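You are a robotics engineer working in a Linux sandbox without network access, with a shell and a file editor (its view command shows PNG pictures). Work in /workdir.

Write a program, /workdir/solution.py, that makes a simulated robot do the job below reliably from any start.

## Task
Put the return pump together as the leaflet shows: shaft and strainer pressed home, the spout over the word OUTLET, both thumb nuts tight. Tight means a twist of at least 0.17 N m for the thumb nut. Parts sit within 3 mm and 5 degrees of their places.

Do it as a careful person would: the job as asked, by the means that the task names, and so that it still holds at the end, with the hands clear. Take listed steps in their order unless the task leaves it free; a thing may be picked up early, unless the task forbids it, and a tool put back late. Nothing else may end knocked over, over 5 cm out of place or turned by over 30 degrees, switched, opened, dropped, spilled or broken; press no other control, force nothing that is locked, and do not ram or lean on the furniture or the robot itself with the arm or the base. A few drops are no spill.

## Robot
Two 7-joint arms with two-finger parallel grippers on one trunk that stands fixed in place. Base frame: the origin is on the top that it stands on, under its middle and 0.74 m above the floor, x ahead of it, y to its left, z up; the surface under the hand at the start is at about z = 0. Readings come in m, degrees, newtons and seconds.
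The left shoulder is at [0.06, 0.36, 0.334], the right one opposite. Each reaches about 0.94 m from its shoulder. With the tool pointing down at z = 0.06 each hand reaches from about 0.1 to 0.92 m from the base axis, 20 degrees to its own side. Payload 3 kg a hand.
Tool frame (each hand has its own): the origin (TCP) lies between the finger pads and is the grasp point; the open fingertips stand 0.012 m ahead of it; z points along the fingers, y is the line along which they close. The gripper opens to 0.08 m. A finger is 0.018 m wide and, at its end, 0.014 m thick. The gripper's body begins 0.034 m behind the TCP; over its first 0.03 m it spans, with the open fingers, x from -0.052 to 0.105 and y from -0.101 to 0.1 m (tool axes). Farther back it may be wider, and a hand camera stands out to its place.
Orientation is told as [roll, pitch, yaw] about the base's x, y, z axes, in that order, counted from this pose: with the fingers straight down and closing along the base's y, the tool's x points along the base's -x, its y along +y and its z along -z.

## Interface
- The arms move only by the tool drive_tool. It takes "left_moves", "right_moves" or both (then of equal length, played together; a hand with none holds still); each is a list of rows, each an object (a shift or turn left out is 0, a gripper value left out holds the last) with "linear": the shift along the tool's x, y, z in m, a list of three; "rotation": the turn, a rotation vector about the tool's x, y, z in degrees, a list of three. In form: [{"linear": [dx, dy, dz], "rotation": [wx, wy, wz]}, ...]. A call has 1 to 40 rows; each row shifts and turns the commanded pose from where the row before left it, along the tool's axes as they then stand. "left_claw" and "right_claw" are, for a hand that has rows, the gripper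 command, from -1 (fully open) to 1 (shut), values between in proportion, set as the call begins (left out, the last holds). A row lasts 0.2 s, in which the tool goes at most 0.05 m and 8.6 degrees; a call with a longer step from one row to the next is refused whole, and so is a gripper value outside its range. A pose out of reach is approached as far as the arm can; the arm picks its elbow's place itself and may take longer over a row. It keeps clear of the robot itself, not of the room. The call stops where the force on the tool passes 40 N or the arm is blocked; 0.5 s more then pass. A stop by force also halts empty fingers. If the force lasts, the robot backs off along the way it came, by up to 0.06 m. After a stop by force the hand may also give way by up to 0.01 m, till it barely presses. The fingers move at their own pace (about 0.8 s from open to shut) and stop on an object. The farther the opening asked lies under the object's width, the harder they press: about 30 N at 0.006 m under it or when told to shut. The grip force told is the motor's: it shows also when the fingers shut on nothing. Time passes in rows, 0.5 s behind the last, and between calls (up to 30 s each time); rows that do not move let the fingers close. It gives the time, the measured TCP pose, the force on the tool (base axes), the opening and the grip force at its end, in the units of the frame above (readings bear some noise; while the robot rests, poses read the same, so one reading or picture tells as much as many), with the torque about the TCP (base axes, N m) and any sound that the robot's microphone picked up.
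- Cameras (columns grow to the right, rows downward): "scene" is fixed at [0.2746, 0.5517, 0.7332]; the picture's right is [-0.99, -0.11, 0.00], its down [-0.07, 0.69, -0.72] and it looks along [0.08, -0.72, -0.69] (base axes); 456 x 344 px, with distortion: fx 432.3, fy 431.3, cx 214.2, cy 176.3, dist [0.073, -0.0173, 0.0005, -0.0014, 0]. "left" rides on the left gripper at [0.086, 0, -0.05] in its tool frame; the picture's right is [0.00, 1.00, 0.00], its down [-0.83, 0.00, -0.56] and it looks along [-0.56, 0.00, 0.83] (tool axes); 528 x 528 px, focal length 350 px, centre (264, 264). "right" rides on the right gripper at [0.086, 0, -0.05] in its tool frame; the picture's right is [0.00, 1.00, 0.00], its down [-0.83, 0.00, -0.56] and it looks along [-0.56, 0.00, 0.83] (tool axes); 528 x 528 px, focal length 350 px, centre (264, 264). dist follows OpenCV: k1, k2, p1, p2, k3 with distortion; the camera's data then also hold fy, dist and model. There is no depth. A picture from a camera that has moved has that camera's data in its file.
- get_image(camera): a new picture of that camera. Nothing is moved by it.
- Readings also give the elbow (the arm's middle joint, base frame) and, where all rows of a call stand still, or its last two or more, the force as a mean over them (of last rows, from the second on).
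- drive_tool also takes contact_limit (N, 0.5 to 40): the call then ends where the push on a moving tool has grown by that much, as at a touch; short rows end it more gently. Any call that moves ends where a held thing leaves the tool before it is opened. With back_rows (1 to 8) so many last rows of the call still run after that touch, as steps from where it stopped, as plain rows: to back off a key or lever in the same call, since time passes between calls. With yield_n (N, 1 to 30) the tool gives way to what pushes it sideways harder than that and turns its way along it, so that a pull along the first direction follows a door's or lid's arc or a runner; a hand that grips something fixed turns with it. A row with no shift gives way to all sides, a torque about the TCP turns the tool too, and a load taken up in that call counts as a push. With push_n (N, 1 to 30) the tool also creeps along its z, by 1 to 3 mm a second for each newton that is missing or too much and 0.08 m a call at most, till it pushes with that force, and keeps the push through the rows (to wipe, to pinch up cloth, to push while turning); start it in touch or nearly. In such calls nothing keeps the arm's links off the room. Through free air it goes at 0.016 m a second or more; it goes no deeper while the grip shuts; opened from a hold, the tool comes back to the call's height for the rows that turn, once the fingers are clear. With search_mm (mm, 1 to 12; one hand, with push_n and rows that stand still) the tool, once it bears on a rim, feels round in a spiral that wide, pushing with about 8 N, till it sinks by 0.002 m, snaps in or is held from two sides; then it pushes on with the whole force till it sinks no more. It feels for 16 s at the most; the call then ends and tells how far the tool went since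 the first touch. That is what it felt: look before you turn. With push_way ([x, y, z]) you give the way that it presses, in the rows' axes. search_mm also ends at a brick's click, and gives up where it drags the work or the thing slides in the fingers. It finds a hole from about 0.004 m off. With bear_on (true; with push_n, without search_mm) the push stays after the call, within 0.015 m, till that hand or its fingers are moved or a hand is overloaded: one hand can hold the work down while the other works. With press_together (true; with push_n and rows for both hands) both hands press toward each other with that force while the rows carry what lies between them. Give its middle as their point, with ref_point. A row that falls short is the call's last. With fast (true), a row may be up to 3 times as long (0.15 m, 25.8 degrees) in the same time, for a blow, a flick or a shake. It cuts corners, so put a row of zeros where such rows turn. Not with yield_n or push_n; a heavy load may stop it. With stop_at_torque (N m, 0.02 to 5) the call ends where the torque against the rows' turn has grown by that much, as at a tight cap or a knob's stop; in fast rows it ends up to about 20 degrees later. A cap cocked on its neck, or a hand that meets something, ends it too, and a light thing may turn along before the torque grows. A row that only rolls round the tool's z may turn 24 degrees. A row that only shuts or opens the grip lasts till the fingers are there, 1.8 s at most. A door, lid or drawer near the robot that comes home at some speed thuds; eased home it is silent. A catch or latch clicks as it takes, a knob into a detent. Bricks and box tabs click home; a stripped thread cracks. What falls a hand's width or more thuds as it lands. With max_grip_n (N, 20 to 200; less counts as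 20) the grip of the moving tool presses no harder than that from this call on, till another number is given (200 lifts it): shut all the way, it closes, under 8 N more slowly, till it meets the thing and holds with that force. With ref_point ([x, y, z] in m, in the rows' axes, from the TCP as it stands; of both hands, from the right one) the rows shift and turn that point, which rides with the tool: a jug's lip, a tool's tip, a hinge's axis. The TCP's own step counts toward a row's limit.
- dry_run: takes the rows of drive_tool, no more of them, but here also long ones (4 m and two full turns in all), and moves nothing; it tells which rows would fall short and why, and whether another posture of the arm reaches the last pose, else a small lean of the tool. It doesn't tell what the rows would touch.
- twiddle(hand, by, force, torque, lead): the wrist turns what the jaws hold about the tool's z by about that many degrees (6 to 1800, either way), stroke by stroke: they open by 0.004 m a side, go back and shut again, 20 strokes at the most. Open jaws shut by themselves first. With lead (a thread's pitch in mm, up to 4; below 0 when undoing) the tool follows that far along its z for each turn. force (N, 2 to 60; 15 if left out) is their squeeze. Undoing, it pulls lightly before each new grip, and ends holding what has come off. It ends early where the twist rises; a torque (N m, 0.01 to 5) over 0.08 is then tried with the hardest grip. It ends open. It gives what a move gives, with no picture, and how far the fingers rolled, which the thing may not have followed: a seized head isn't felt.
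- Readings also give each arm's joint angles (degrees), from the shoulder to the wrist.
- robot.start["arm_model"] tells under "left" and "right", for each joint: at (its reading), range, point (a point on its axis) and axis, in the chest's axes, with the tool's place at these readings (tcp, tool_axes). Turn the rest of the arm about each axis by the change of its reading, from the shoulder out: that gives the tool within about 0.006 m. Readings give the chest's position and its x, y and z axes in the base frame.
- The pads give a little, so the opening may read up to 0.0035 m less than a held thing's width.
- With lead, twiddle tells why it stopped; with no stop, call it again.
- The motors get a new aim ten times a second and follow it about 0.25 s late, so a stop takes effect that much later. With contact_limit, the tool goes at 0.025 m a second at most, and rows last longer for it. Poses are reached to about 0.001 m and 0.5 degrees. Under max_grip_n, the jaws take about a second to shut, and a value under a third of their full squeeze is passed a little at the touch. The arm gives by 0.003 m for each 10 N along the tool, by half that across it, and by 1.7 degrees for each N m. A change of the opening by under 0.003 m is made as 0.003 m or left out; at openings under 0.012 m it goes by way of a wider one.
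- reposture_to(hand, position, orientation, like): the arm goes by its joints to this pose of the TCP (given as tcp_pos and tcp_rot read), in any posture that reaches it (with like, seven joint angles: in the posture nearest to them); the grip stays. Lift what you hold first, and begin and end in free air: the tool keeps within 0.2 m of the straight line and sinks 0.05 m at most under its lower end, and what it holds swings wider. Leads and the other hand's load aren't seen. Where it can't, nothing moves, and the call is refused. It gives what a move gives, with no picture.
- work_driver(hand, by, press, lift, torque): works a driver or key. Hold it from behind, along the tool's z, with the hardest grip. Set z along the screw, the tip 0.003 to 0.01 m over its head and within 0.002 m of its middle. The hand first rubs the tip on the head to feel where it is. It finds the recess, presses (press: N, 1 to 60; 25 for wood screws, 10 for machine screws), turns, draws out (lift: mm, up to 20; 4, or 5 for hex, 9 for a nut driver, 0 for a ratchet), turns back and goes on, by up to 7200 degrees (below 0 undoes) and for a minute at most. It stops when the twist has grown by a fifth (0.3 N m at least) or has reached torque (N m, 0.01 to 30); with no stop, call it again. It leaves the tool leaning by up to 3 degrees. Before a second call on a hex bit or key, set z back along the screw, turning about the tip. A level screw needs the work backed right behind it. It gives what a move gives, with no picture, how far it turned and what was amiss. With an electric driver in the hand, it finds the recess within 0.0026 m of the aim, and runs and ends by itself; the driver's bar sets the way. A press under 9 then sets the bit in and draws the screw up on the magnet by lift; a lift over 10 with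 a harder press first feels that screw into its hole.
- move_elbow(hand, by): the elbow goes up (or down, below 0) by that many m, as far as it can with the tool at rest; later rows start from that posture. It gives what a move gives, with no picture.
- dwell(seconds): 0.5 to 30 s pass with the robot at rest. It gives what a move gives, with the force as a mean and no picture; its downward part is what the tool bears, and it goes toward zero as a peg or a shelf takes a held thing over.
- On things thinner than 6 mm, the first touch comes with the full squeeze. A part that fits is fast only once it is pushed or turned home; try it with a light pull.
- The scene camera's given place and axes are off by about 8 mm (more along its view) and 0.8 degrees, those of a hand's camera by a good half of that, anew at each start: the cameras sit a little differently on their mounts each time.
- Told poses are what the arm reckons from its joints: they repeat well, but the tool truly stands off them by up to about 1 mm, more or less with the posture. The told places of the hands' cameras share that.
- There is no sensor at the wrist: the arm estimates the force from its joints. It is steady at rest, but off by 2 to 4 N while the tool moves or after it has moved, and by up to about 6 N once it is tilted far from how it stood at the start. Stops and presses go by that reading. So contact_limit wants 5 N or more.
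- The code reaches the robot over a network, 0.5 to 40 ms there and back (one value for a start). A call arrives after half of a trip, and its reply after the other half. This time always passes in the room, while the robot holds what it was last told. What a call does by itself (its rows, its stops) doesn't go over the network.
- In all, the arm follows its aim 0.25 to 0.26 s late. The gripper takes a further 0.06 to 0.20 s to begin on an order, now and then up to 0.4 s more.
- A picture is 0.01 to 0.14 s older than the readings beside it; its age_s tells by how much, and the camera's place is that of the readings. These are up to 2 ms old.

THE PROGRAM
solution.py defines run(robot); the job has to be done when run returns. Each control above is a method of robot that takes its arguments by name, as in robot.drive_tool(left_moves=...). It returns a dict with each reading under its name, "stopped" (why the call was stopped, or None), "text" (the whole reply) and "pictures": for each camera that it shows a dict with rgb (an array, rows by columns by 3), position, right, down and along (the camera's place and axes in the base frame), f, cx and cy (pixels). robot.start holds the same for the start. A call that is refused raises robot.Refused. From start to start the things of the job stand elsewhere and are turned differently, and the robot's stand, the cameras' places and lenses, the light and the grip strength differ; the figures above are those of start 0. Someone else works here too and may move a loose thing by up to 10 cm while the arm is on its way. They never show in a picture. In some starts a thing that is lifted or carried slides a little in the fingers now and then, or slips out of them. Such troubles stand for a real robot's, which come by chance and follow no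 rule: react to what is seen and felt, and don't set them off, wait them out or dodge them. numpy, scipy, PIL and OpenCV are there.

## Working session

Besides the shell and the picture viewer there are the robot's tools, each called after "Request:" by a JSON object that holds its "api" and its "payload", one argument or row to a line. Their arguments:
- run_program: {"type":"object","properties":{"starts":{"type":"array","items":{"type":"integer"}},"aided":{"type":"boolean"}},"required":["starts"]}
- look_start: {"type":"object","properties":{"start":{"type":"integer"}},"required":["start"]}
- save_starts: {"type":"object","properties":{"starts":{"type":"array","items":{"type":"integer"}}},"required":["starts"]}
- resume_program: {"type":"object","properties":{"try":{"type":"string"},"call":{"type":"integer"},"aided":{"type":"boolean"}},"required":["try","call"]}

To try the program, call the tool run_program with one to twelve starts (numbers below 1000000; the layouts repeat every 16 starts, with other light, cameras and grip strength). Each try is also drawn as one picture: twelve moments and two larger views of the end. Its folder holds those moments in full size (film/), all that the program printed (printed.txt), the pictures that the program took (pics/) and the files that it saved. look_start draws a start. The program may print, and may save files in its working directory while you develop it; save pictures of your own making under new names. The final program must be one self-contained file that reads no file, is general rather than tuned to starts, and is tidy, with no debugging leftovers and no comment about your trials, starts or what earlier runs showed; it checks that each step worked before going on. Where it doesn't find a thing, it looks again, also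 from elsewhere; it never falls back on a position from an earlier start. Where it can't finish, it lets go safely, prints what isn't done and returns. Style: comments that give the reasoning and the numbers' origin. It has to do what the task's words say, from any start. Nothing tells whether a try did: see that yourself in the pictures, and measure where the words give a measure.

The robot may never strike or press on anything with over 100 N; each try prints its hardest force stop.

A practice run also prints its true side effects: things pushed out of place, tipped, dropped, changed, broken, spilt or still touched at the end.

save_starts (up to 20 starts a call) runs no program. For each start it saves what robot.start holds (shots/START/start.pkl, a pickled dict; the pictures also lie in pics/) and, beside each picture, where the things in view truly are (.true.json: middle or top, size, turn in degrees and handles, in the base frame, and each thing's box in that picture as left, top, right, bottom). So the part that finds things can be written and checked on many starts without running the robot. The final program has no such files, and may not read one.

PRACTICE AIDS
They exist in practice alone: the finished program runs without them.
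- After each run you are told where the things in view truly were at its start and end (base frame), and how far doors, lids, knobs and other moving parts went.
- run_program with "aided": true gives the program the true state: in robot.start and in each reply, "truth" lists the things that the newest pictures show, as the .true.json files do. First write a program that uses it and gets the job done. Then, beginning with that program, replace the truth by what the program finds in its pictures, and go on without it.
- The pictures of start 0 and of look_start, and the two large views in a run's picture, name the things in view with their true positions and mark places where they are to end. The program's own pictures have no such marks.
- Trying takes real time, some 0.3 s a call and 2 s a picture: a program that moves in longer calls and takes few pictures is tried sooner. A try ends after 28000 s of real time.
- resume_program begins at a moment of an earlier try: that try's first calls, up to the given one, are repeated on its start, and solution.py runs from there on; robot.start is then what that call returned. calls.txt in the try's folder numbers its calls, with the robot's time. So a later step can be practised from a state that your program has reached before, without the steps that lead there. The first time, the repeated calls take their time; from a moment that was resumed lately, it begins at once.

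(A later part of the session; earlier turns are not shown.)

```bash
cd /workdir && cat src/d_shapes.py src/e_view.py
```

```text
# ------------------------------------------------------------------ shapes, for finding things by their outlines
# A tone weighs log red, green and blue so that a material stands out from what is around it.
# Only differences across an edge are used, so the light and a camera's colour cast drop out.
WHITE, BLACK, BLUE, ORANGE, WOOD, PAPER = range(6)
TONES = np.array([[1.2, 1.2, 1.2], [-0.7, -0.7, -0.7], [-1.6, 0, 1.6], [2.2, -2.2, 0], [3.5, 0, -3.5],
                  [4.5, 1, -3.5]], np.float32)
NO_TONE = -1
SHADED = -2  # an upright white face, which may look just like the bench


def circle(radius, z, spacing):
    """Points and tangents of a circle about the z axis."""
    count = max(16, int(2 * np.pi * radius / spacing))
    axes = turn(EZ, np.arange(count) * 360 / count)
    return axes[:, :, 0] * radius + EZ * z, axes[:, :, 1]


def segment(a, b, spacing):
    """Points and tangents of a straight edge, short of its corners."""
    count = max(2, int(length(b - a) / spacing))
    return np.linspace(a, b, count + 2)[1:-1], np.tile(unit(b - a), (count, 1))


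def slab(eye, rays, low, high):
    """Where rays enter and leave the space between two parallel planes."""
    rays = np.where(np.abs(rays) < 1e-12, 1e-12, rays)
    a, b = (low - eye) / rays, (high - eye) / rays
    return np.minimum(a, b), np.maximum(a, b)


class Cylinder:
    """A cylinder about the z axis of its frame; sizes in mm."""

    def __init__(self, tone, diameter, bottom, top, at=(0, 0, 0), axes=np.eye(3)):
        self.tone, self.frame = tone, pose(np.array(at) * MM, axes)
        self.radius, self.bottom, self.top = diameter * MM / 2, bottom * MM, top * MM
        self.corners = np.vstack([circle(self.radius, z, 1)[0] for z in (self.bottom, self.top)])

    def edges(self, eye, spacing):
        lines = [circle(self.radius, z, spacing) for z in (self.bottom, self.top)]
        if length(eye[:2]) > self.radius:
            for side in (1, -1):
                grazed = heading(eye) + side * np.degrees(np.arccos(self.radius / length(eye[:2])))
                foot = turn(EZ, grazed) @ EX * self.radius
                lines.append(segment(foot + EZ * self.bottom, foot + EZ * self.top, spacing))
        return lines

    def hit(self, eye, rays):
        a, b = (rays[:, :2] ** 2).sum(1) + 1e-18, rays[:, :2] @ eye[:2]
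        square = b * b - a * (eye[:2] @ eye[:2] - self.radius ** 2)
        root = np.sqrt(np.maximum(square, 0))
        enter, leave = slab(eye[2], rays[:, 2], self.bottom, self.top)
        enter, leave = np.maximum(enter, (-b - root) / a), np.minimum(leave, (-b + root) / a)
        return np.where((square > 0) & (enter < leave), enter, np.inf)


class Block:
    """A box; sizes in mm."""

    def __init__(self, tone, size, bottom, top, at=(0, 0, 0), axes=np.eye(3)):
        self.tone, self.frame = tone, pose(np.array(at) * MM, axes)
        self.low = np.array([-size[0] / 2, -size[1] / 2, bottom]) * MM
        self.high = np.array([size[0] / 2, size[1] / 2, top]) * MM
        self.corners = np.array(list(itertools.product(*zip(self.low, self.high))))

    def edges(self, eye, spacing):
        return [segment(a, b, spacing) for a, b in itertools.combinations(self.corners, 2) if (a != b).sum() == 1]

    def hit(self, eye, rays):
        enter, leave = slab(eye, rays, self.low, self.high)
        return np.where(enter.max(1) < leave.min(1), enter.max(1), np.inf)


class Torus:
    """A ring of round section about the z axis; sizes in mm."""

    def __init__(self, tone, diameter, thickness, z=0):
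        self.tone, self.frame = tone, pose((0, 0, z * MM))
        self.radius, self.tube = diameter * MM / 2, thickness * MM / 2
        self.corners = np.vstack([circle(self.radius + self.tube, z, 1)[0] for z in (-self.tube, self.tube)])

    def edges(self, eye, spacing):
        core, tangents = circle(self.radius, 0, spacing)
        sideways = unit(np.cross(tangents, core - eye)) * self.tube
        return [(core + sideways, tangents), (core - sideways, tangents)]

    def hit(self, eye, rays):
        core = circle(self.radius, 0, self.tube / 2)[0] - eye
        along = rays @ core.T
        return np.where((core ** 2).sum(1) - along ** 2 < self.tube ** 2, along, np.inf).min(1)


class Shape:
    """Solids, and marks: the rims of holes and steps, which show within one material."""

    def __init__(self, *solids, marks=(), screens=(), ends=()):
        self.solids, self.marks, self.screens = list(solids), list(marks), list(screens)
        self.on_its_side = Shape(*solids, *ends) if ends else self
        self.by_tone = True
        self.corners = np.vstack([apply(solid.frame, solid.corners) for solid in solids])
        self.middle = (self.corners.min(0) + self.corners.max(0)) / 2

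    def among(self, screen, where, by_tone=True):
        """The same shape, partly hidden by another one that has this pose in its frame.

        Seen from the side, against anything at all, its tones tell nothing and only its edges count.
        """
        shape = Shape(*self.solids, marks=self.marks, screens=joined((screen, where)).solids)
        shape.by_tone = by_tone
        return shape

    def by_edges(self):
        """The same shape, to be known by its edges alone."""
        shape = Shape(*self.solids, marks=self.marks, ends=self.on_its_side.solids[len(self.solids):])
        shape.by_tone = shape.on_its_side.by_tone = False
        return shape

    def first_hit(self, eye, points):
        """Distance and tone of what the eye sees towards each point."""
        rays, solids = unit(points - eye), self.solids + self.screens
        hits = np.array([solid.hit(apply(inverse(solid.frame), eye), rays @ solid.frame[:3, :3]) for solid in solids])
        tones = np.array([solid.tone for solid in solids])[hits.argmin(0)]
        return hits.min(0), np.where(np.isfinite(hits.min(0)), tones, NO_TONE)

    def outline(self, eye, spacing):
        """Visible edge points, the direction out of the material at each, and that material's tone."""
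        points, tangents, tones = [], [], []
        for solid in self.solids:
            for line, along in solid.edges(apply(inverse(solid.frame), eye), spacing):
                points.append(apply(solid.frame, line))
                tangents.append(along @ solid.frame[:3, :3].T)
                tones.append(np.full(len(line), solid.tone))
        for diameter, centre in self.marks:
            line, along = circle(diameter * MM / 2, 0, spacing)
            points.append(line + np.array(centre) * MM)
            tangents.append(along)
            tones.append(np.full(len(line), NO_TONE))
        points, tones = np.vstack(points), np.concatenate(tones)
        outward = unit(np.cross(np.vstack(tangents), points - eye))
        # Look just past each edge on both sides: it shows where its own material ends there.
        distance = length(points - eye)
        far_a, tone_a = self.first_hit(eye, points + 0.15 * MM * outward)
        far_b, tone_b = self.first_hit(eye, points - 0.15 * MM * outward)
        in_front = np.maximum(far_a, far_b) > distance - 1.0 * MM
        shows = (tones == NO_TONE) | ((tone_a != tone_b) & ((tone_a == tones) | (tone_b == tones)))
        outward = np.where((tone_a == tones)[:, None], -outward, outward)
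        keep = in_front & shows
        return points[keep], outward[keep], np.where(self.by_tone & (tones >= 0), tones, NO_TONE)[keep]


def joined(*placed):
    """One shape out of (shape, pose) pairs; marks need the poses to be upright."""
    solids, marks = [], []
    for shape, where in placed:
        for solid in shape.solids:
            solids.append(copy.copy(solid))
            solids[-1].frame = where @ solid.frame
        marks += [(diameter, apply(where, np.array(centre) * MM) / MM) for diameter, centre in shape.marks]
    return Shape(*solids, marks=marks)


# ------------------------------------------------------------------ pictures
# Where a hand's camera is meant to sit; its axes are the picture's right, down and the line of sight.
CAMERA_ON_TOOL = pose((0.086, 0, -0.05), turn(EY, -34.3) @ turn(EZ, 90))


def viewpoint(target, distance, azimuth, elevation):
    """The tool pose whose camera looks at a target, towards that azimuth and that far below level."""
    along, right = turn(EZ, azimuth) @ turn(EY, elevation) @ EX, turn(EZ, azimuth) @ EY
    eye = pose(np.asarray(target) - distance * along, np.c_[right, np.cross(along, right), along])
    return eye @ inverse(CAMERA_ON_TOOL)


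class Mount:
    """How far a hand's camera truly sits off its told place; all its pictures share this."""

    def __init__(self):
        self.error = np.eye(4)
        self.known = False


class View:
    """A hand camera's picture, with what is known to be in the way."""

    def __init__(self, picture, mount, tool, opening, limbs):
        left, _, right = np.linalg.svd(np.c_[picture["right"], picture["down"], picture["along"]])
        self.told, self.mount, self.tool = pose(picture["position"], left @ right), mount, tool
        self.focal, self.centre = picture["f"], np.array([picture["cx"], picture["cy"]]) - 0.5
        self.rgb = cv2.GaussianBlur(np.asarray(picture["rgb"], np.float32), (0, 0), 0.6)
        self.log = np.log(self.rgb + 6)  # the offset keeps the grain of dark areas from counting
        self.size = self.rgb.shape[0]
        self.fingers = [apply(tool, points) for points in np.split(finger_skin(opening), 2)]
        self.limbs, self.slopes = limbs, None

    def coarse(self, factor):
        """The same picture with larger pixels, in which a rough guess of a big thing already matches."""
        small = copy.copy(self)
        small.size = self.size // factor
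        whole = self.rgb[:small.size * factor, :small.size * factor]
        small.rgb = cv2.resize(whole, (small.size, small.size), interpolation=cv2.INTER_AREA)
        small.log, small.slopes = np.log(small.rgb + 6), None
        small.focal, small.centre = self.focal / factor, (self.centre + 0.5) / factor - 0.5
        return small

    @property
    def eye(self):
        return self.told @ self.mount.error

    def project(self, points):
        local = apply(inverse(self.eye), points)
        return local[..., :2] / np.maximum(local[..., 2:], 0.01) * self.focal + self.centre

    def pixel_size(self, point):
        return max(apply(inverse(self.eye), point)[2], 0.01) / self.focal

    def onto_level(self, pixels, z):
        """Where the rays through some pixels meet a level plane."""
        flat = (np.asarray(pixels, float) - self.centre) / self.focal
        rays = np.concatenate([flat, np.ones_like(flat[..., :1])], -1) @ self.eye[:3, :3].T
        return self.eye[:3, 3] + rays * (z - self.eye[2, 3]) / np.minimum(rays[..., 2:], -0.05)

    def sample(self, image, pixels):
        """Values of an image between its pixels."""
        flat = np.asarray(pixels, np.float32).reshape(-1, 1, 2)
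        values = [cv2.remap(image, flat[k:k + 30000], None, cv2.INTER_LINEAR, borderMode=cv2.BORDER_REPLICATE)
                  for k in range(0, len(flat), 30000)]
        return np.concatenate(values or [[]]).reshape(pixels.shape[:-1] + image.shape[2:])

    def free(self, blockers=(), within=np.inf):
        """1 where no finger hides the picture, nor an arm or other blocker nearer than a distance."""
        mask = np.zeros((self.size, self.size), np.float32)
        mask[2:-2, 2:-2] = 1
        for points in self.fingers + [p for p in self.limbs + list(blockers)
                                      if length(p - self.eye[:3, 3]).min() < within]:
            ahead = points[apply(inverse(self.eye), points)[:, 2] > 0.02]
            if len(ahead) > 2:
                cv2.fillConvexPoly(mask, cv2.convexHull(self.project(ahead).round().astype(np.int32)), 0)
        return cv2.erode(mask, np.ones((3, 3)), iterations=int(self.focal * (0.007 if self.mount.known else 0.014)))

    def outline(self, shape, where, spacing):
        """A shape's edges here: points in space, pixels, outward normals in the picture, and tones."""
        spacing = spacing * self.pixel_size(apply(where, shape.middle))
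        shape = shape.on_its_side if abs(where[2, 2]) < 0.5 else shape
        points, outward, tones = shape.outline(apply(inverse(where), self.eye[:3, 3]), spacing)
        points, outward = apply(where, points), outward @ where[:3, :3].T
        pixels = self.project(points)
        along = self.project(points + MM * np.cross(outward, unit(points - self.eye[:3, 3]))) - pixels
        normals = unit(along[:, ::-1] * (1, -1))
        normals *= np.sign((normals * (self.project(points + MM * outward) - pixels)).sum(1))[:, None]
        return points, pixels, normals, tones

    def contrast(self, pixels, normals, tones, inside=1.3, outside=2.0):
        """From -1 to 1: how plainly each material ends at these pixels."""
        step = self.sample(self.log, pixels - inside * normals) - self.sample(self.log, pixels + outside * normals)
        return np.clip((step * TONES[tones]).sum(-1), -1, 1)

    def edge_directions(self, pixels):
        """Edges of any colours as vectors of length up to 1, at twice their angle, so up and down count the same."""
        if self.slopes is None:
            dx, dy = cv2.Sobel(self.log, -1, 1, 0) / 8, cv2.Sobel(self.log, -1, 0, 1) / 8
            self.slopes = np.dstack([(dx * dx - dy * dy).sum(2), (2 * dx * dy).sum(2)])
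            self.slopes /= (dx * dx + dy * dy).sum(2, keepdims=True) + 0.03 ** 2  # the grain stays under 0.03
        return self.sample(self.slopes, pixels)

    def edge_agreement(self, pixels, normals):
        """From -1 to 1: how plainly an edge runs along at these pixels; clutter averages 0."""
        x, y = normals.T
        return (self.edge_directions(pixels) * np.c_[x * x - y * y, 2 * x * y]).sum(-1)

    def edges_near(self, pixels, normals, tones, reach):
        """The offset along each normal to the likeliest edge, and how much to trust it."""
        offsets = np.arange(-reach - 2, reach + 2.1, 0.5)
        line = pixels[:, None] + offsets[:, None] * normals[:, None]
        along = normals[:, None, ::-1] * (1, -1)
        colour = sum(self.sample(self.rgb, line + k * along) for k in (-1.2, 0, 1.2)) / 3
        slope = length(colour[:, 2:] - colour[:, :-2])
        before, peak, after = slope[:, 2:-4], slope[:, 3:-3], slope[:, 4:-2]
        step = np.log((colour[:, :-8] + 6) / (colour[:, 8:] + 6))
        agrees = np.clip((step * TONES[tones][:, None]).sum(-1), 0, 1)
        # White parts have shaded sides that may be darker than the background; marks go either way.
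        agrees = np.maximum(agrees, np.where(tones == WHITE, 0.25, 0)[:, None])
        agrees[tones == NO_TONE] = 0.7
        trust = ((peak >= before) & (peak > after)) * agrees * peak ** 2 / (peak ** 2 + 9 ** 2)
        offsets = offsets[4:-4]
        rows, best = np.arange(len(pixels)), (trust * np.exp(-0.7 * (offsets / reach) ** 2)).argmax(1)
        before, peak, after = before[rows, best], peak[rows, best], after[rows, best]
        fraction = np.clip((after - before) / np.maximum(2 * (2 * peak - before - after), 1e-6), -0.5, 0.5)
        return offsets[best] + 0.5 * fraction, trust[rows, best]


def fit(shape, where, views, spread, blockers=(), reaches=(6, 4, 3, 2, 2), axes=np.eye(3), mount=None, masks=None):
    """Move a shape until its outline lies on the edges in some pictures.

    spread: how far it may be off, as three shifts (m) and three turns (degrees) along the given axes.
    mount: a camera mount whose error is found along with it.
    Returns the pose and the share of its visible outline that has an edge under it.
    """
    # The mounts are told to be off by about 5 mm and half a degree.
    spread = np.r_[spread, np.array([0.005] * 3 + [0.5] * 3) * (mount is not None)]
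    spread = np.maximum(spread, 1e-7) * np.tile([1, 1, 1] + [np.pi / 180] * 3, 2)
    middle = apply(where, shape.middle)
    masks = masks or [view.free(blockers, length(middle - view.eye[:3, 3])) for view in views]
    moved, support = np.zeros(12), 0.0
    for reach in reaches:
        slopes, offsets, trusts = [], [], []
        middle = apply(where, shape.middle)
        for view, mask in zip(views, masks):
            points, pixels, normals, tones = view.outline(shape, where, 3.0)
            seen = view.sample(mask, pixels) > 0.99
            if seen.sum() < 12:
                continue
            points, pixels, normals, tones = points[seen], pixels[seen], normals[seen], tones[seen]
            offset, trust = view.edges_near(pixels, normals, tones, reach)
            # How far each edge moves in the picture as the shape, or the camera, shifts and turns.
            local = apply(inverse(view.eye), points)
            pull = np.c_[normals, -(normals * local[:, :2]).sum(1) / local[:, 2]] * view.focal / local[:, 2:]
            world = pull @ view.eye[:3, :3].T
            camera = -np.c_[pull, np.cross(local, pull)] * (view.mount is mount)
            slopes.append(np.c_[world @ axes, np.cross(points - middle, world) @ axes, camera])
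            offsets.append(offset)
            trusts.append(trust)
        if not slopes:
            return where, 0.0
        slopes, offsets, trusts = np.vstack(slopes) * spread, np.concatenate(offsets), np.concatenate(trusts)
        step = np.zeros(12)
        for tolerance in np.geomspace(reach, max(0.6, reach / 4), 6):
            # Neighbouring edge points share their errors, so each counts as good to 2 px only.
            weights = trusts / (1 + ((offsets - slopes @ step) / tolerance) ** 2) ** 2 / 2 ** 2
            step = np.linalg.solve((slopes.T * weights) @ slopes + np.eye(12), slopes.T @ (weights * offsets) - moved)
        support = np.mean((trusts > 0.12) & (np.abs(offsets - slopes @ step) < 1.2))
        moved += step
        step = step * spread
        about = pose(middle + axes @ step[:3], from_rotvec(np.degrees(axes @ step[3:6])))
        where = about @ pose(-middle) @ where
        if mount is not None:
            mount.error = mount.error @ pose(step[6:9], from_rotvec(np.degrees(step[9:])))
    return where, support


def match(shape, where, views, masks, shifts):
    """How well a shape's outline is borne out at each of some shifts, and how much of it is in view."""
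    total, count = np.zeros(len(shifts)), np.zeros(len(shifts))
    for view, mask in zip(views, masks):
        if not view.sample(mask, view.project(apply(where, shape.corners[::3]) + shifts[::7, None])).any():
            continue
        points, _, normals, tones = view.outline(shape, where, 4.0)
        used = (tones != NO_TONE) | (not shape.by_tone)
        if used.any():
            pixels, normals = view.project(points[used] + shifts[:, None]), normals[used]
            seen = view.sample(mask, pixels)
            plain = view.contrast(pixels, normals, tones[used]) if shape.by_tone else view.edge_agreement(pixels, normals)
            total += (seen * plain).mean(1)
            count += seen.mean(1)
    return total / np.maximum(count, 0.8), count


def grid(low, high, step):
    """Level points between two corners, as rows by columns by 3."""
    x, y = np.meshgrid(*[np.arange(a, b + step / 2, step) for a, b in zip(low, high)], indexing="ij")
    return np.dstack([x, y, 0 * x])


def best_match(shape, guesses, views, masks, reach, step):
    """The best of some poses, each tried at all level shifts up to a reach."""
    reach = np.broadcast_to(reach, 2)
    shifts = grid(-reach, reach, step).reshape(-1, 3)
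    scores = np.array([match(shape, where, views, masks, shifts)[0] for where in guesses])
    guess, shift = np.unravel_index(scores.argmax(), scores.shape)
    return shifted(guesses[guess], shifts[shift])


def patches(view, pixels, seen, tone, thickness):
    """How much a grid of pixels looks like patches of a tone, so many cells thick."""
    if tone == NO_TONE:
        # Where edges of different directions meet, something lies; straight edges and grain cancel.
        edges = view.edge_directions(pixels) * seen[..., None]
        edges *= length(edges)[..., None]
        return cv2.blur(length(edges), (thickness // 2,) * 2) - length(cv2.blur(edges, (thickness // 2,) * 2))
    # Colours count relative to the bench, which fills most of any picture; white and black have no hue.
    colour = view.sample(view.log, pixels)
    colour = cv2.blur(colour - np.median(colour[seen > 0], 0), (max(1, thickness // 4),) * 2)
    shade = colour @ TONES[tone] - 4 * np.ptp(colour, axis=2) * (tone in (WHITE, BLACK)) - (tone == ORANGE)
    # What is much thicker than the patch is background.
    shade = cv2.morphologyEx(np.maximum(shade, 0), cv2.MORPH_TOPHAT, np.ones((2 * thickness + 3,) * 2))
    return np.minimum(shade, 1.5)


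def spots(views, masks, low, high, tone, height, thickness, extent):
    """Places, best first, where all pictures show a patch of this tone and size at this height."""
    cell = 1.5 * MM if tone == NO_TONE else 3 * MM
    points = grid(low, high, cell) + EZ * height
    total, count = np.zeros((2,) + points.shape[:2], np.float32)
    for view, mask in zip(views, masks):
        pixels = view.project(points)
        seen = view.sample(mask, pixels)
        if (seen > 0).sum() >= 100:
            total, count = total + seen * patches(view, pixels, seen, tone, int(thickness / cell)), count + seen
    size = 2 * int(extent / 2 / cell) + 1
    disc = cv2.getStructuringElement(cv2.MORPH_ELLIPSE, (size, size)).astype(np.float32)
    score = cv2.GaussianBlur(cv2.filter2D(total / (count + 1), -1, disc / disc.sum()), (0, 0), size / 8)
    peaks = (score >= cv2.dilate(score, disc.astype(np.uint8))) & (score > max(0.15 * score.max(), 0.01))
    return points[peaks][np.argsort(-score[peaks])][:, :2]
```

```bash
cd /workdir && cat src/f_parts.py src/g_plan.py
```

```text
# ------------------------------------------------------------------ the things of the job
# Sizes are in mm, measured in close pictures from several sides. A part's z axis points up once it
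# is fitted, and its origin is the middle of its lower end. The word OUTLET is on the body's -y side.
DECK, COLLAR_TOP, STUD_TOP, STUD_X = 83.5, 90.0, 101.5, 46.0
BODY = Shape(Block(WOOD, (175.5, 123.2), 0, 10.4), Block(BLACK, (107.2, 77.1), 10.4, DECK),
             Block(BLACK, (114.4, 77.1), 10.4, 80.3), Block(BLACK, (107.2, 82.5), 10.4, 80.3),
             Cylinder(BLACK, 47.1, 80, COLLAR_TOP),
             *[Cylinder(WHITE, 5.9, 80, STUD_TOP, (side * STUD_X, 0, 0)) for side in (1, -1)],
             marks=[(47.1, (0, 0, COLLAR_TOP)), (41.2, (0, 0, COLLAR_TOP)), (27, (0, 0, DECK))])
# The board that the shaft stands on, in a socket, and the ring lies on, across two rails.
HOLDER = Shape(Block(WOOD, (169.4, 79.4), 0, 9.9), Cylinder(WOOD, 20, 9, 28.5, (-57.7, 0, 0)),
               *[Block(WOOD, (75, 5), 9, 18.9, (35, side * 15, 0)) for side in (1, -1)])
SHAFT_ON_HOLDER, RING_ON_HOLDER = pose((-0.0577, 0, 0.0099)), pose((0.035, 0, 0.0189))
# The leaflet is an A3 sheet that leans back on a prop; its front is on the -y side.
LEAFLET = Shape(Block(PAPER, (420, 1), 0, 298, (0, -96, 0), turn(EX, -27.5)))
LEAFLET_CORNERS = np.array([(x, y, z) for x in (-0.21, 0.21) for y, z in ((-0.097, 0), (0.045, 0.267), (0.1, 0))])

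SHAFT = Shape(Cylinder(WHITE, 6, 0, 82))
SHAFT_END = Shape(Cylinder(WHITE, 6, 81.5, 82))  # lit from above, a standing shaft is bright only here
IMPELLER = Shape(Cylinder(BLACK, 25.2, 0, 43.6), Cylinder(WHITE, 37.6, 43.6, 46), Cylinder(WHITE, 38, 60.6, 62),
                 Cylinder(WHITE, 12.5, 46, 65), marks=[(22, (0, 0, 62)), (6.7, (0, 0, 65))],
                 ends=[Cylinder(SHADED, 34, 46, 60.6)])
RING = Shape(Torus(ORANGE, 52.2, 4.25, 2.1))
COVER = Shape(Cylinder(BLUE, 57.5, 0, 22), Cylinder(BLUE, 55, 20, 23.3), Cylinder(BLUE, 28.8, 20, 40),
              Cylinder(BLUE, 26.6, 20, 41.7), Block(BLUE, (113.5, 19.7), 0.2, 4.7),
              Cylinder(BLUE, 18, 20, 60.8, (0, 0, 10.8), turn(EX, 90)),
              marks=[(7.3, (STUD_X, 0, 4.7)), (7.3, (-STUD_X, 0, 4.7)), (21.7, (0, 0, 41.7))])
NUT = Shape(Cylinder(WHITE, 13.8, 0, 25), Cylinder(WHITE, 24.85, 24, 34.75), Cylinder(WHITE, 21.8, 25, 36.25),
            marks=[(21.8, (0, 0, 36.25))],
            ends=[Cylinder(SHADED, 13.8, -0.05, 0), Cylinder(BLACK, 7.1, -0.1, 0),
                  Cylinder(SHADED, 24.85, 23.95, 24), Cylinder(SHADED, 21.8, 36.25, 36.3)])
STRAINER = Shape(Cylinder(BLACK, 35.5, 0, 43.4))


def hull(shape, where):
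    return [Convex.around(where @ solid.frame, solid.corners) for solid in shape.solids]


class Thing:
    """Something to be found on the bench.

    patch: the tone that gives it away, where on its axis that is, and how thick and long it looks (mm).
    rests: the ways it can rest, each as its axis's angle from the vertical and the level under it (mm).
    """

    def __init__(self, name, shape, patch, rests=((0, 0),), is_round=False):
        self.name, self.shape, self.rests, self.is_round = name, shape, rests, is_round
        self.tone, (self.patch_at, self.thickness, self.extent) = patch[0], np.array(patch[1:]) * MM
        self.where = self.last_seen = None

    @property
    def middle(self):
        return apply(self.where, self.shape.middle)

    @property
    def corners(self):
        return apply(self.where, self.shape.corners)

    def resting(self, xy, yaw, lean=0, level=0):
        """Its pose with the patch over a point and its axis leaning towards a yaw."""
        axes = turn(EZ, yaw) @ turn(EY, lean)
        return pose(np.r_[xy - axes[:2, 2] * self.patch_at, level * MM - (self.shape.corners @ axes[2]).min()], axes)


class Part(Thing):
    """A part of the pump.

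    grip: how far up its axis the fingers take it, and how wide it is there (mm).
    levels: the height of its lower end where it first meets the pump, is plainly in, is let go, and ends (mm).
    """

    def __init__(self, name, shape, patch, rests, grip, levels, x=0.0):
        super().__init__(name, shape, patch, rests, is_round=shape is not COVER)
        self.grip_at, self.width = np.array(grip) * MM
        self.meets, self.entered, self.released, self.seated = np.array(levels) * MM
        self.x, self.hull = x * MM, Convex.around(pose(), shape.corners)
        self.snaps = shape in (SHAFT, STRAINER)
        self.placed = self.has_fallen = False

    def seat(self, level):
        """Its pose in the body's frame, with its lower end at a level."""
        return pose((self.x, 0, level))

    def seats(self, body):
        """The poses in which it may be let go; a round part fits in any turn."""
        return [body @ self.seat(self.released) @ pose(axes=turn(EZ, spin))
                for spin in range(0, 360 if self.is_round else 1, 30)]


def pump_parts():
    """The parts in the leaflet's order. A nut lies level on its head's rim, or sags onto its shank."""
    nut = NUT, (WHITE, 24, 26, 30), ((90, 0), (77, 0), (180, 0), (0, 0)), (30, 25), (STUD_TOP, 100.3, 99, 92.9)
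    return [Part("shaft", SHAFT, (WHITE, 41, 6, 82), ((90, 0), (90, 10), (0, 0)), (78, 6), (43.5, 39, 29.5, 29.5)),
            Part("impeller", IMPELLER, (WHITE, 58, 38, 38), ((0, 0), (82, 0)), (62, 38), (111.5, 108.5, 42.8, 42.3)),
            Part("seal ring", RING, (ORANGE, 2, 5, 57), ((0, 19), (0, 0)), (2.1, 4.5), (113, 113, 113, 83.9)),
            Part("cover", COVER, (BLUE, 20, 58, 58), ((0, 0),), (38, 28.8), (STUD_TOP, 91, 88, 88)),
            Part("first thumb nut", *nut, x=-STUD_X), Part("second thumb nut", *nut, x=STUD_X),
            Part("strainer", STRAINER, (BLACK, 21.7, 36, 40), ((90, 0), (0, 0)), (32, 35.5), (129.7, 125, 116, 116))]


def end_for_end(shape, where):
    """The pose of a plain cylinder that looks the same, with its ends exchanged."""
    return where @ pose(2 * shape.middle, turn(EX, 180))


def slots_last(where, views):
    """The strainer's pose with the smooth sleeve at its origin and the slotted half beyond."""
    poses, stripes = (where, end_for_end(STRAINER, where)), np.zeros(2)
    for view, (k, candidate) in itertools.product(views, enumerate(poses)):
        eye = apply(inverse(candidate), view.eye[:3, 3]) - STRAINER.middle
        arc = turn(EZ, heading(eye) + np.arange(-40, 41, 5)) @ EX * STRAINER.solids[0].radius
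        pixels = view.project(apply(candidate, arc[:, None] + np.arange(32, 39)[:, None] * EZ * MM))
        if view.sample(view.free(), pixels).min() > 0:
            shade = view.sample(view.log, pixels).mean((1, 2))
            stripes[k] += np.abs(np.diff(shade, 2)).mean() * length(eye[:2]) / length(eye) ** 3
    return poses[stripes.argmax()]


def level_axes(where):
    """Upright axes whose x points the way that a pose leans."""
    return turn(EZ, heading(where[:3, 2] if abs(where[2, 2]) < 0.9 else where[:3, 0]))


def clearest(views, masks, point, count):
    """The nearest of the views that show a point, and their masks."""
    shown = [(view, mask) for view, mask in zip(views, masks) if view.sample(mask, view.project(point[None])) > 0]
    shown.sort(key=lambda pair: length(pair[0].eye[:3, 3] - point))
    return [view for view, _ in shown[:count]], [mask for _, mask in shown[:count]]


def rated_fit(shape, where, views, spread, blockers=(), axes=np.eye(3)):
    """Fit a shape from a good guess; gives its pose and how plainly it shows there, up to 1."""
    reach = np.clip(max(spread[:3]) / max(view.pixel_size(where[:3, 3]) for view in views), 4, 12)
    where, support = fit(shape, where, views, spread, blockers, (reach, reach * 0.7, 4, 3, 2), axes)
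    masks = [view.free(blockers, length(where[:3, 3] - view.eye[:3, 3])) for view in views]
    contrast, shown = match(shape, where, views, masks, np.zeros((1, 3)))
    return where, np.sqrt(max(contrast[0], 0) * support * min(1, shown[0] / 0.6))


def settle(thing, shape, where, views, blockers, slack=4 * MM):
    """The same for a thing at rest, which keeps its height and can only turn in some ways."""
    lying = abs(where[2, 2]) < 0.9
    spread = [slack, slack, 0.5 * MM, 0, 3 * lying, 8 if lying or not thing.is_round else 0]
    return rated_fit(shape, where, views, spread, blockers, level_axes(where))


def search(thing, views, low, high, blockers, by_tone=True, rests=None):
    """The poses within a rectangle at which a thing shows in some views, the plainest first."""
    shape, tone = (thing.shape, thing.tone) if by_tone else (thing.shape.by_edges(), NO_TONE)
    masks = [view.free(blockers) for view in views]
    found, places = [], {}
    for lean, level in rests or thing.rests:
        sample = thing.resting(np.zeros(2), 0, lean, level)
        height = round(apply(sample, EZ * thing.patch_at)[2], 2)
        if height not in places:
            places[height] = spots(views, masks, low, high, tone, height, thing.thickness, thing.extent)
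        for xy in places[height][:6]:
            point = np.r_[xy, height]
            near, _ = clearest(views, masks, point, 3)
            if not near:
                continue
            # Guesses are tried on pixels so large that the thing only just shows.
            pixel = max(1.4 * MM, min(thing.thickness / 4, thing.extent / 22))
            small = [view.coarse(int(np.clip(pixel / view.pixel_size(point) + 0.3, 1, 8))) for view in near]
            radius = length(apply(sample, shape.corners)[:, :2]).max()
            turns = 1 if thing.is_round and lean % 180 == 0 else int(2 * np.pi * radius / (4 * pixel))
            guesses = [thing.resting(xy, yaw, lean, level) for yaw in np.arange(turns) * 360 / turns]
            small_masks = [view.free(blockers, length(point - view.eye[:3, 3])) for view in small]
            where = best_match(shape, guesses, small, small_masks, thing.extent / (4 if by_tone else 2.5), 1.2 * pixel)
            found.append(settle(thing, shape, where, near, blockers, 3 * pixel))
    return sorted(found, key=lambda pair: -pair[1])


# ------------------------------------------------------------------ choosing a hand and a grip
STAND_OFF = 0.06  # from this far before a grip, the hand's camera has the part in the middle of its picture
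TIPS = np.array([[0.009, 0, 0.012], [-0.009, 0, 0.012]])  # the corners of the fingertips
# Costs of a plan: up to EASY no joint, obstacle or lean is near its limit; beyond HOPELESS it is not tried.
EASY, HOPELESS = 6.0, 16.0
# A way to take a part: the pose of the point between the pads, the part's width there, how far below that
# point the fingertips may reach, an extra cost, and how far behind that point the TCP stays.
Grip = collections.namedtuple("Grip", "pinch width depth cost back", defaults=[0.0])


def grip(height, tilt=0.0, spin=0.0):
    """A tool pose in a part's frame: the TCP on its axis, the fingers leaning about their closing line."""
    return pose(EZ * height, turn(EZ, spin) @ POINTING_DOWN @ turn(EY, tilt))


def centring_grips(part, where):
    """The grips that centre a part at rest between the pads; leaning ones reach no deeper than a straight one."""
    lying = abs(where[2, 2]) < 0.9
    tools = [where @ grip(part.grip_at, tilt, spin) for tilt in range(-180, 180, 15)
             for spin in range(0, 360, 180 if lying else 30)]
    return [Grip(tool, part.width, np.inf if lying else 0.012, 0) for tool in tools
            if angle_between(tool[:3, 2], -EZ) < (62 if lying else 47)]


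def pinches(ring, where):
    """Squeezed from outside the ring gives way, so it is pinched by its wall, 5 mm from the fingertips."""
    walls = [where @ grip(ring.grip_at, 0, spin) @ pose(EY * side * RING.solids[0].radius)
             for spin in range(0, 360, 15) for side in (1, -1)]
    return [Grip(wall @ pose(axes=turn(EY, tilt)), ring.width, 0.008, 0, back=0.007)
            for wall in walls for tilt in range(-45, 46, 15)]


def rough_grips(part, where):
    """Grips from any side, which serve to get a small part out of a corner; it may twist as they close."""
    if part.shape.middle[2] > 0.025 or part.shape in (RING, COVER):
        return []
    found = []
    for spin in range(0, 360, 15):
        axes = level_axes(where) @ turn(EZ, spin) @ POINTING_DOWN
        spans = apply(where, part.shape.corners) @ axes
        middle = axes @ (spans.min(0) + spans.max(0)) / 2
        if part.shape is STRAINER and abs(axes[:, 1] @ where[:3, 2]) > 0.6:
            continue  # a finger would go into its open end, and carry it off
        # Beyond these leans the camera, or the gripper's back, meets the bench.
        for tilt, depth, aside in itertools.product((-50, -25, 0, 25, 50), (np.inf, 5 * MM), (0, 0.01, -0.01)):
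            cost = 1 + 3 * abs(np.sin(np.radians(2 * spin))) + (depth < np.inf) + 200 * abs(aside)
            found.append(Grip(pose(middle + axes[:, 1] * aside, axes @ turn(EY, tilt)),
                              np.ptp(spans[:, 1]) + 2 * abs(aside), depth, cost))
    return found


def lean_cost(tool, lying):
    """A part that lies has to be turned upright, so leaning by 45 degrees at both ends is normal for it."""
    return (angle_between(tool[:3, 2], -EZ) / (60 if lying else 45)) ** 2


def lifted(tool, part, held, level):
    """The tool pose raised until the part in it, and the fingers, are at least at this level."""
    lowest = min(apply(tool @ inverse(held), part.shape.corners)[:, 2].min(), tool[2, 3] - 0.02)
    return shifted(tool, EZ * max(0.0, level - lowest))


class Plan:
    """One hand takes a part where it has a certain width, and brings it to a target pose."""

    def __init__(self, cost, hand=None, held=None, width=0.0):
        self.cost, self.hand, self.width = cost, hand, width
        self.target, self.is_relay, self.troubles, self.sink = None, False, 0, 0.0
        self.held = held  # the tool's pose in the part's frame
        # Wide enough for some millimetres of error; inside the ring there is less room.
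        self.opening = min(OPEN, width + (0.012 if width < 0.005 else 0.018))

    def by(self, hand):
        plan = copy.copy(self)
        plan.hand = hand
        return plan


class Planner(Mover):
    def __init__(self, robot):
        super().__init__(robot)
        self.setbacks = []  # (hand, tool pose) of grips and seats that did not work out
        self.costs = {}  # of the ways weighed for the present choice

    def misses(self, hand, tool):
        """How often much the same pose of this hand has not worked out."""
        gaps = [apart(failed, tool) for who, failed in self.setbacks if who == hand]
        return sum(distance < 0.03 and angle < 25 for distance, angle in gaps)

    def options(self, part, where, grips=None):
        """Plans that begin with these grips, each raised until the fingers clear the bench, boards and rails."""
        grips = (pinches if part.shape is RING else centring_grips)(part, where) if grips is None else grips
        corners, plans = apply(where, part.shape.corners), []
        supports = [piece for piece in self.pieces([part.name])
                    if piece.top < corners[:, 2].min() + 0.012 and piece.distance(corners).min() < 0.04]
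        for pinch, width, depth, cost, back in grips:
            tool, plan = pinch @ pose((0, 0, -back)), Plan(cost, width=width)
            tips = apply(tool, TIPS)[:, 2].min()
            raised = max(0, pinch[2, 3] - depth - tips, 0.5 * MM - tips)
            fingers = apply(tool, np.vstack([finger_skin(plan.opening), finger_skin(width)]))
            for piece in supports:
                over = piece.distance(fingers * (1, 1, 0) + EZ * (piece.top - MM)) < 0.5 * MM
                raised = max(raised, piece.top + 0.5 * MM - fingers[over, 2].min(initial=1))
            plan.held, bite = inverse(where) @ shifted(tool, EZ * raised), pinch[2, 3] - tips - raised
            if bite > MM and part.hull.distance(apply(plan.held, HAND_SKIN)).min() > 4 * MM:
                # With little of the pads below the part's middle, the fingers are to feel for what is under it.
                plan.sink = 3 * MM if bite < 4 * MM else 0.0
                plan.cost += lean_cost(tool, abs(where[2, 2]) < 0.9) * (1 + shortfall(bite, 6 * MM) * 4)
                plan.cost += 3 * shortfall(bite, 6 * MM)
                plans += [plan.by(hand) for hand in HANDS]
        return plans

    def way_to_grip(self, tool):
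        """Free air, stand-off and grip."""
        stand_off = tool @ pose((0, 0, -STAND_OFF))
        return [shifted(stand_off, EZ * max(0.03, TRAVEL_FLOOR + 0.05 - stand_off[2, 3])), stand_off, tool]

    def way_to_target(self, part, held, target):
        """Free air and target."""
        tool = target @ held
        level = max([TRAVEL_FLOOR] + [piece.top + 0.028 for piece in self.pieces([part.name])
                                      if piece.distance(target[:3, 3] * (1, 1, 0) + EZ * (piece.top - MM)) < 0.05])
        return [lifted(tool, part, held, level), tool]

    def way_cost(self, hand, part, way, opening):
        key = hand, len(way), opening, (way[-1].round(3) + 0.0).tobytes()
        if key not in self.costs:
            tools = [way[-2]] + [shifted(way[-1], EZ * rise) for rise in (2 * MM, 0.04)]
            room = min(self.hand_room(tool, opening, [part.name]) for tool in tools)
            self.costs[key] = np.inf if room < 1.5 * MM else (
                self.best_posture(hand, way, start=READY)[0] + 2 * shortfall(room, 0.012)
                + 2 * self.misses(hand, way[-1]))
        return self.costs[key]

    def plan_target(self, part, taken, targets, best):
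        """A better plan than the best so far, with this grip and one of some target poses, or else that one."""
        for target in targets:
            tool = target @ taken.held
            cost = taken.cost + lean_cost(tool, abs(taken.held[2, 2]) < 0.8)
            if cost + 0.4 < best.cost and angle_between(tool[:3, 2], -EZ) < 65:
                way = self.way_to_target(part, taken.held, target)
                cost += self.way_cost(taken.hand, part, way, taken.width + 0.008)
                if cost < best.cost:
                    best = copy.copy(taken)
                    best.cost, best.target = cost, target
        return best

    def plan(self, part, where, options, targets, worst):
        """The cheapest of some grips with one of some target poses, if one costs less than the worst."""
        best = Plan(worst)
        for taken in sorted(map(copy.copy, options), key=lambda plan: plan.cost):
            downward = any(angle_between((target @ taken.held)[:3, 2], -EZ) < 65 for target in targets)
            if downward and taken.cost + 1.0 < best.cost:
                taken.cost += self.way_cost(taken.hand, part, self.way_to_grip(where @ taken.held), taken.opening)
                best = self.plan_target(part, taken, targets, best)
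        return best if best.hand else None

    def free_places(self, part, near, count):
        """Places on the bench, well inside its edges and reach, with room all round; the nearest first."""
        points = grid((0.2, -0.33), (0.44, 0.33), 0.03).reshape(-1, 3) + EZ * 0.009
        room = np.min([piece.distance(points) for piece in self.pieces([part.name]) + TRUNK], 0)
        cost = length(points - near) + 3 * np.clip(0.11 - room, 0, None)
        places = []
        for point in points[room > 0.05][cost[room > 0.05].argsort()]:
            if all(length(point[:2] - place) > 0.1 for place in places):
                places.append(point[:2])
        return places[:count]

    def choose(self, part, seats):
        """Straight to its seat if that goes well; else first to where the part can be taken better."""
        self.costs, options = {}, self.options(part, part.where)
        best = self.plan(part, part.where, options, seats, HOPELESS)
        if best and best.cost < EASY:
            return best
        # Setting a part down needs no precision, so an awkward grip counts for less there.
        worst = best.cost - 2.5 if best else HOPELESS
        options += self.options(part, part.where, rough_grips(part, part.where))
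        for place in self.free_places(part, part.middle, 3):
            for yaw in range(0, 360 if part.rests[0][0] or not part.is_round else 1, 45):
                rest = part.resting(place, yaw, part.rests[0][0])
                onward = self.plan(part, rest, self.options(part, rest), seats, min(worst, EASY))
                relay = onward and self.plan(part, part.where, options, [rest], min(HOPELESS, (worst - onward.cost) * 3))
                if relay:
                    best, worst, relay.is_relay = relay, onward.cost + relay.cost / 3, True
            if worst < EASY - 1:
                break
        return best
```

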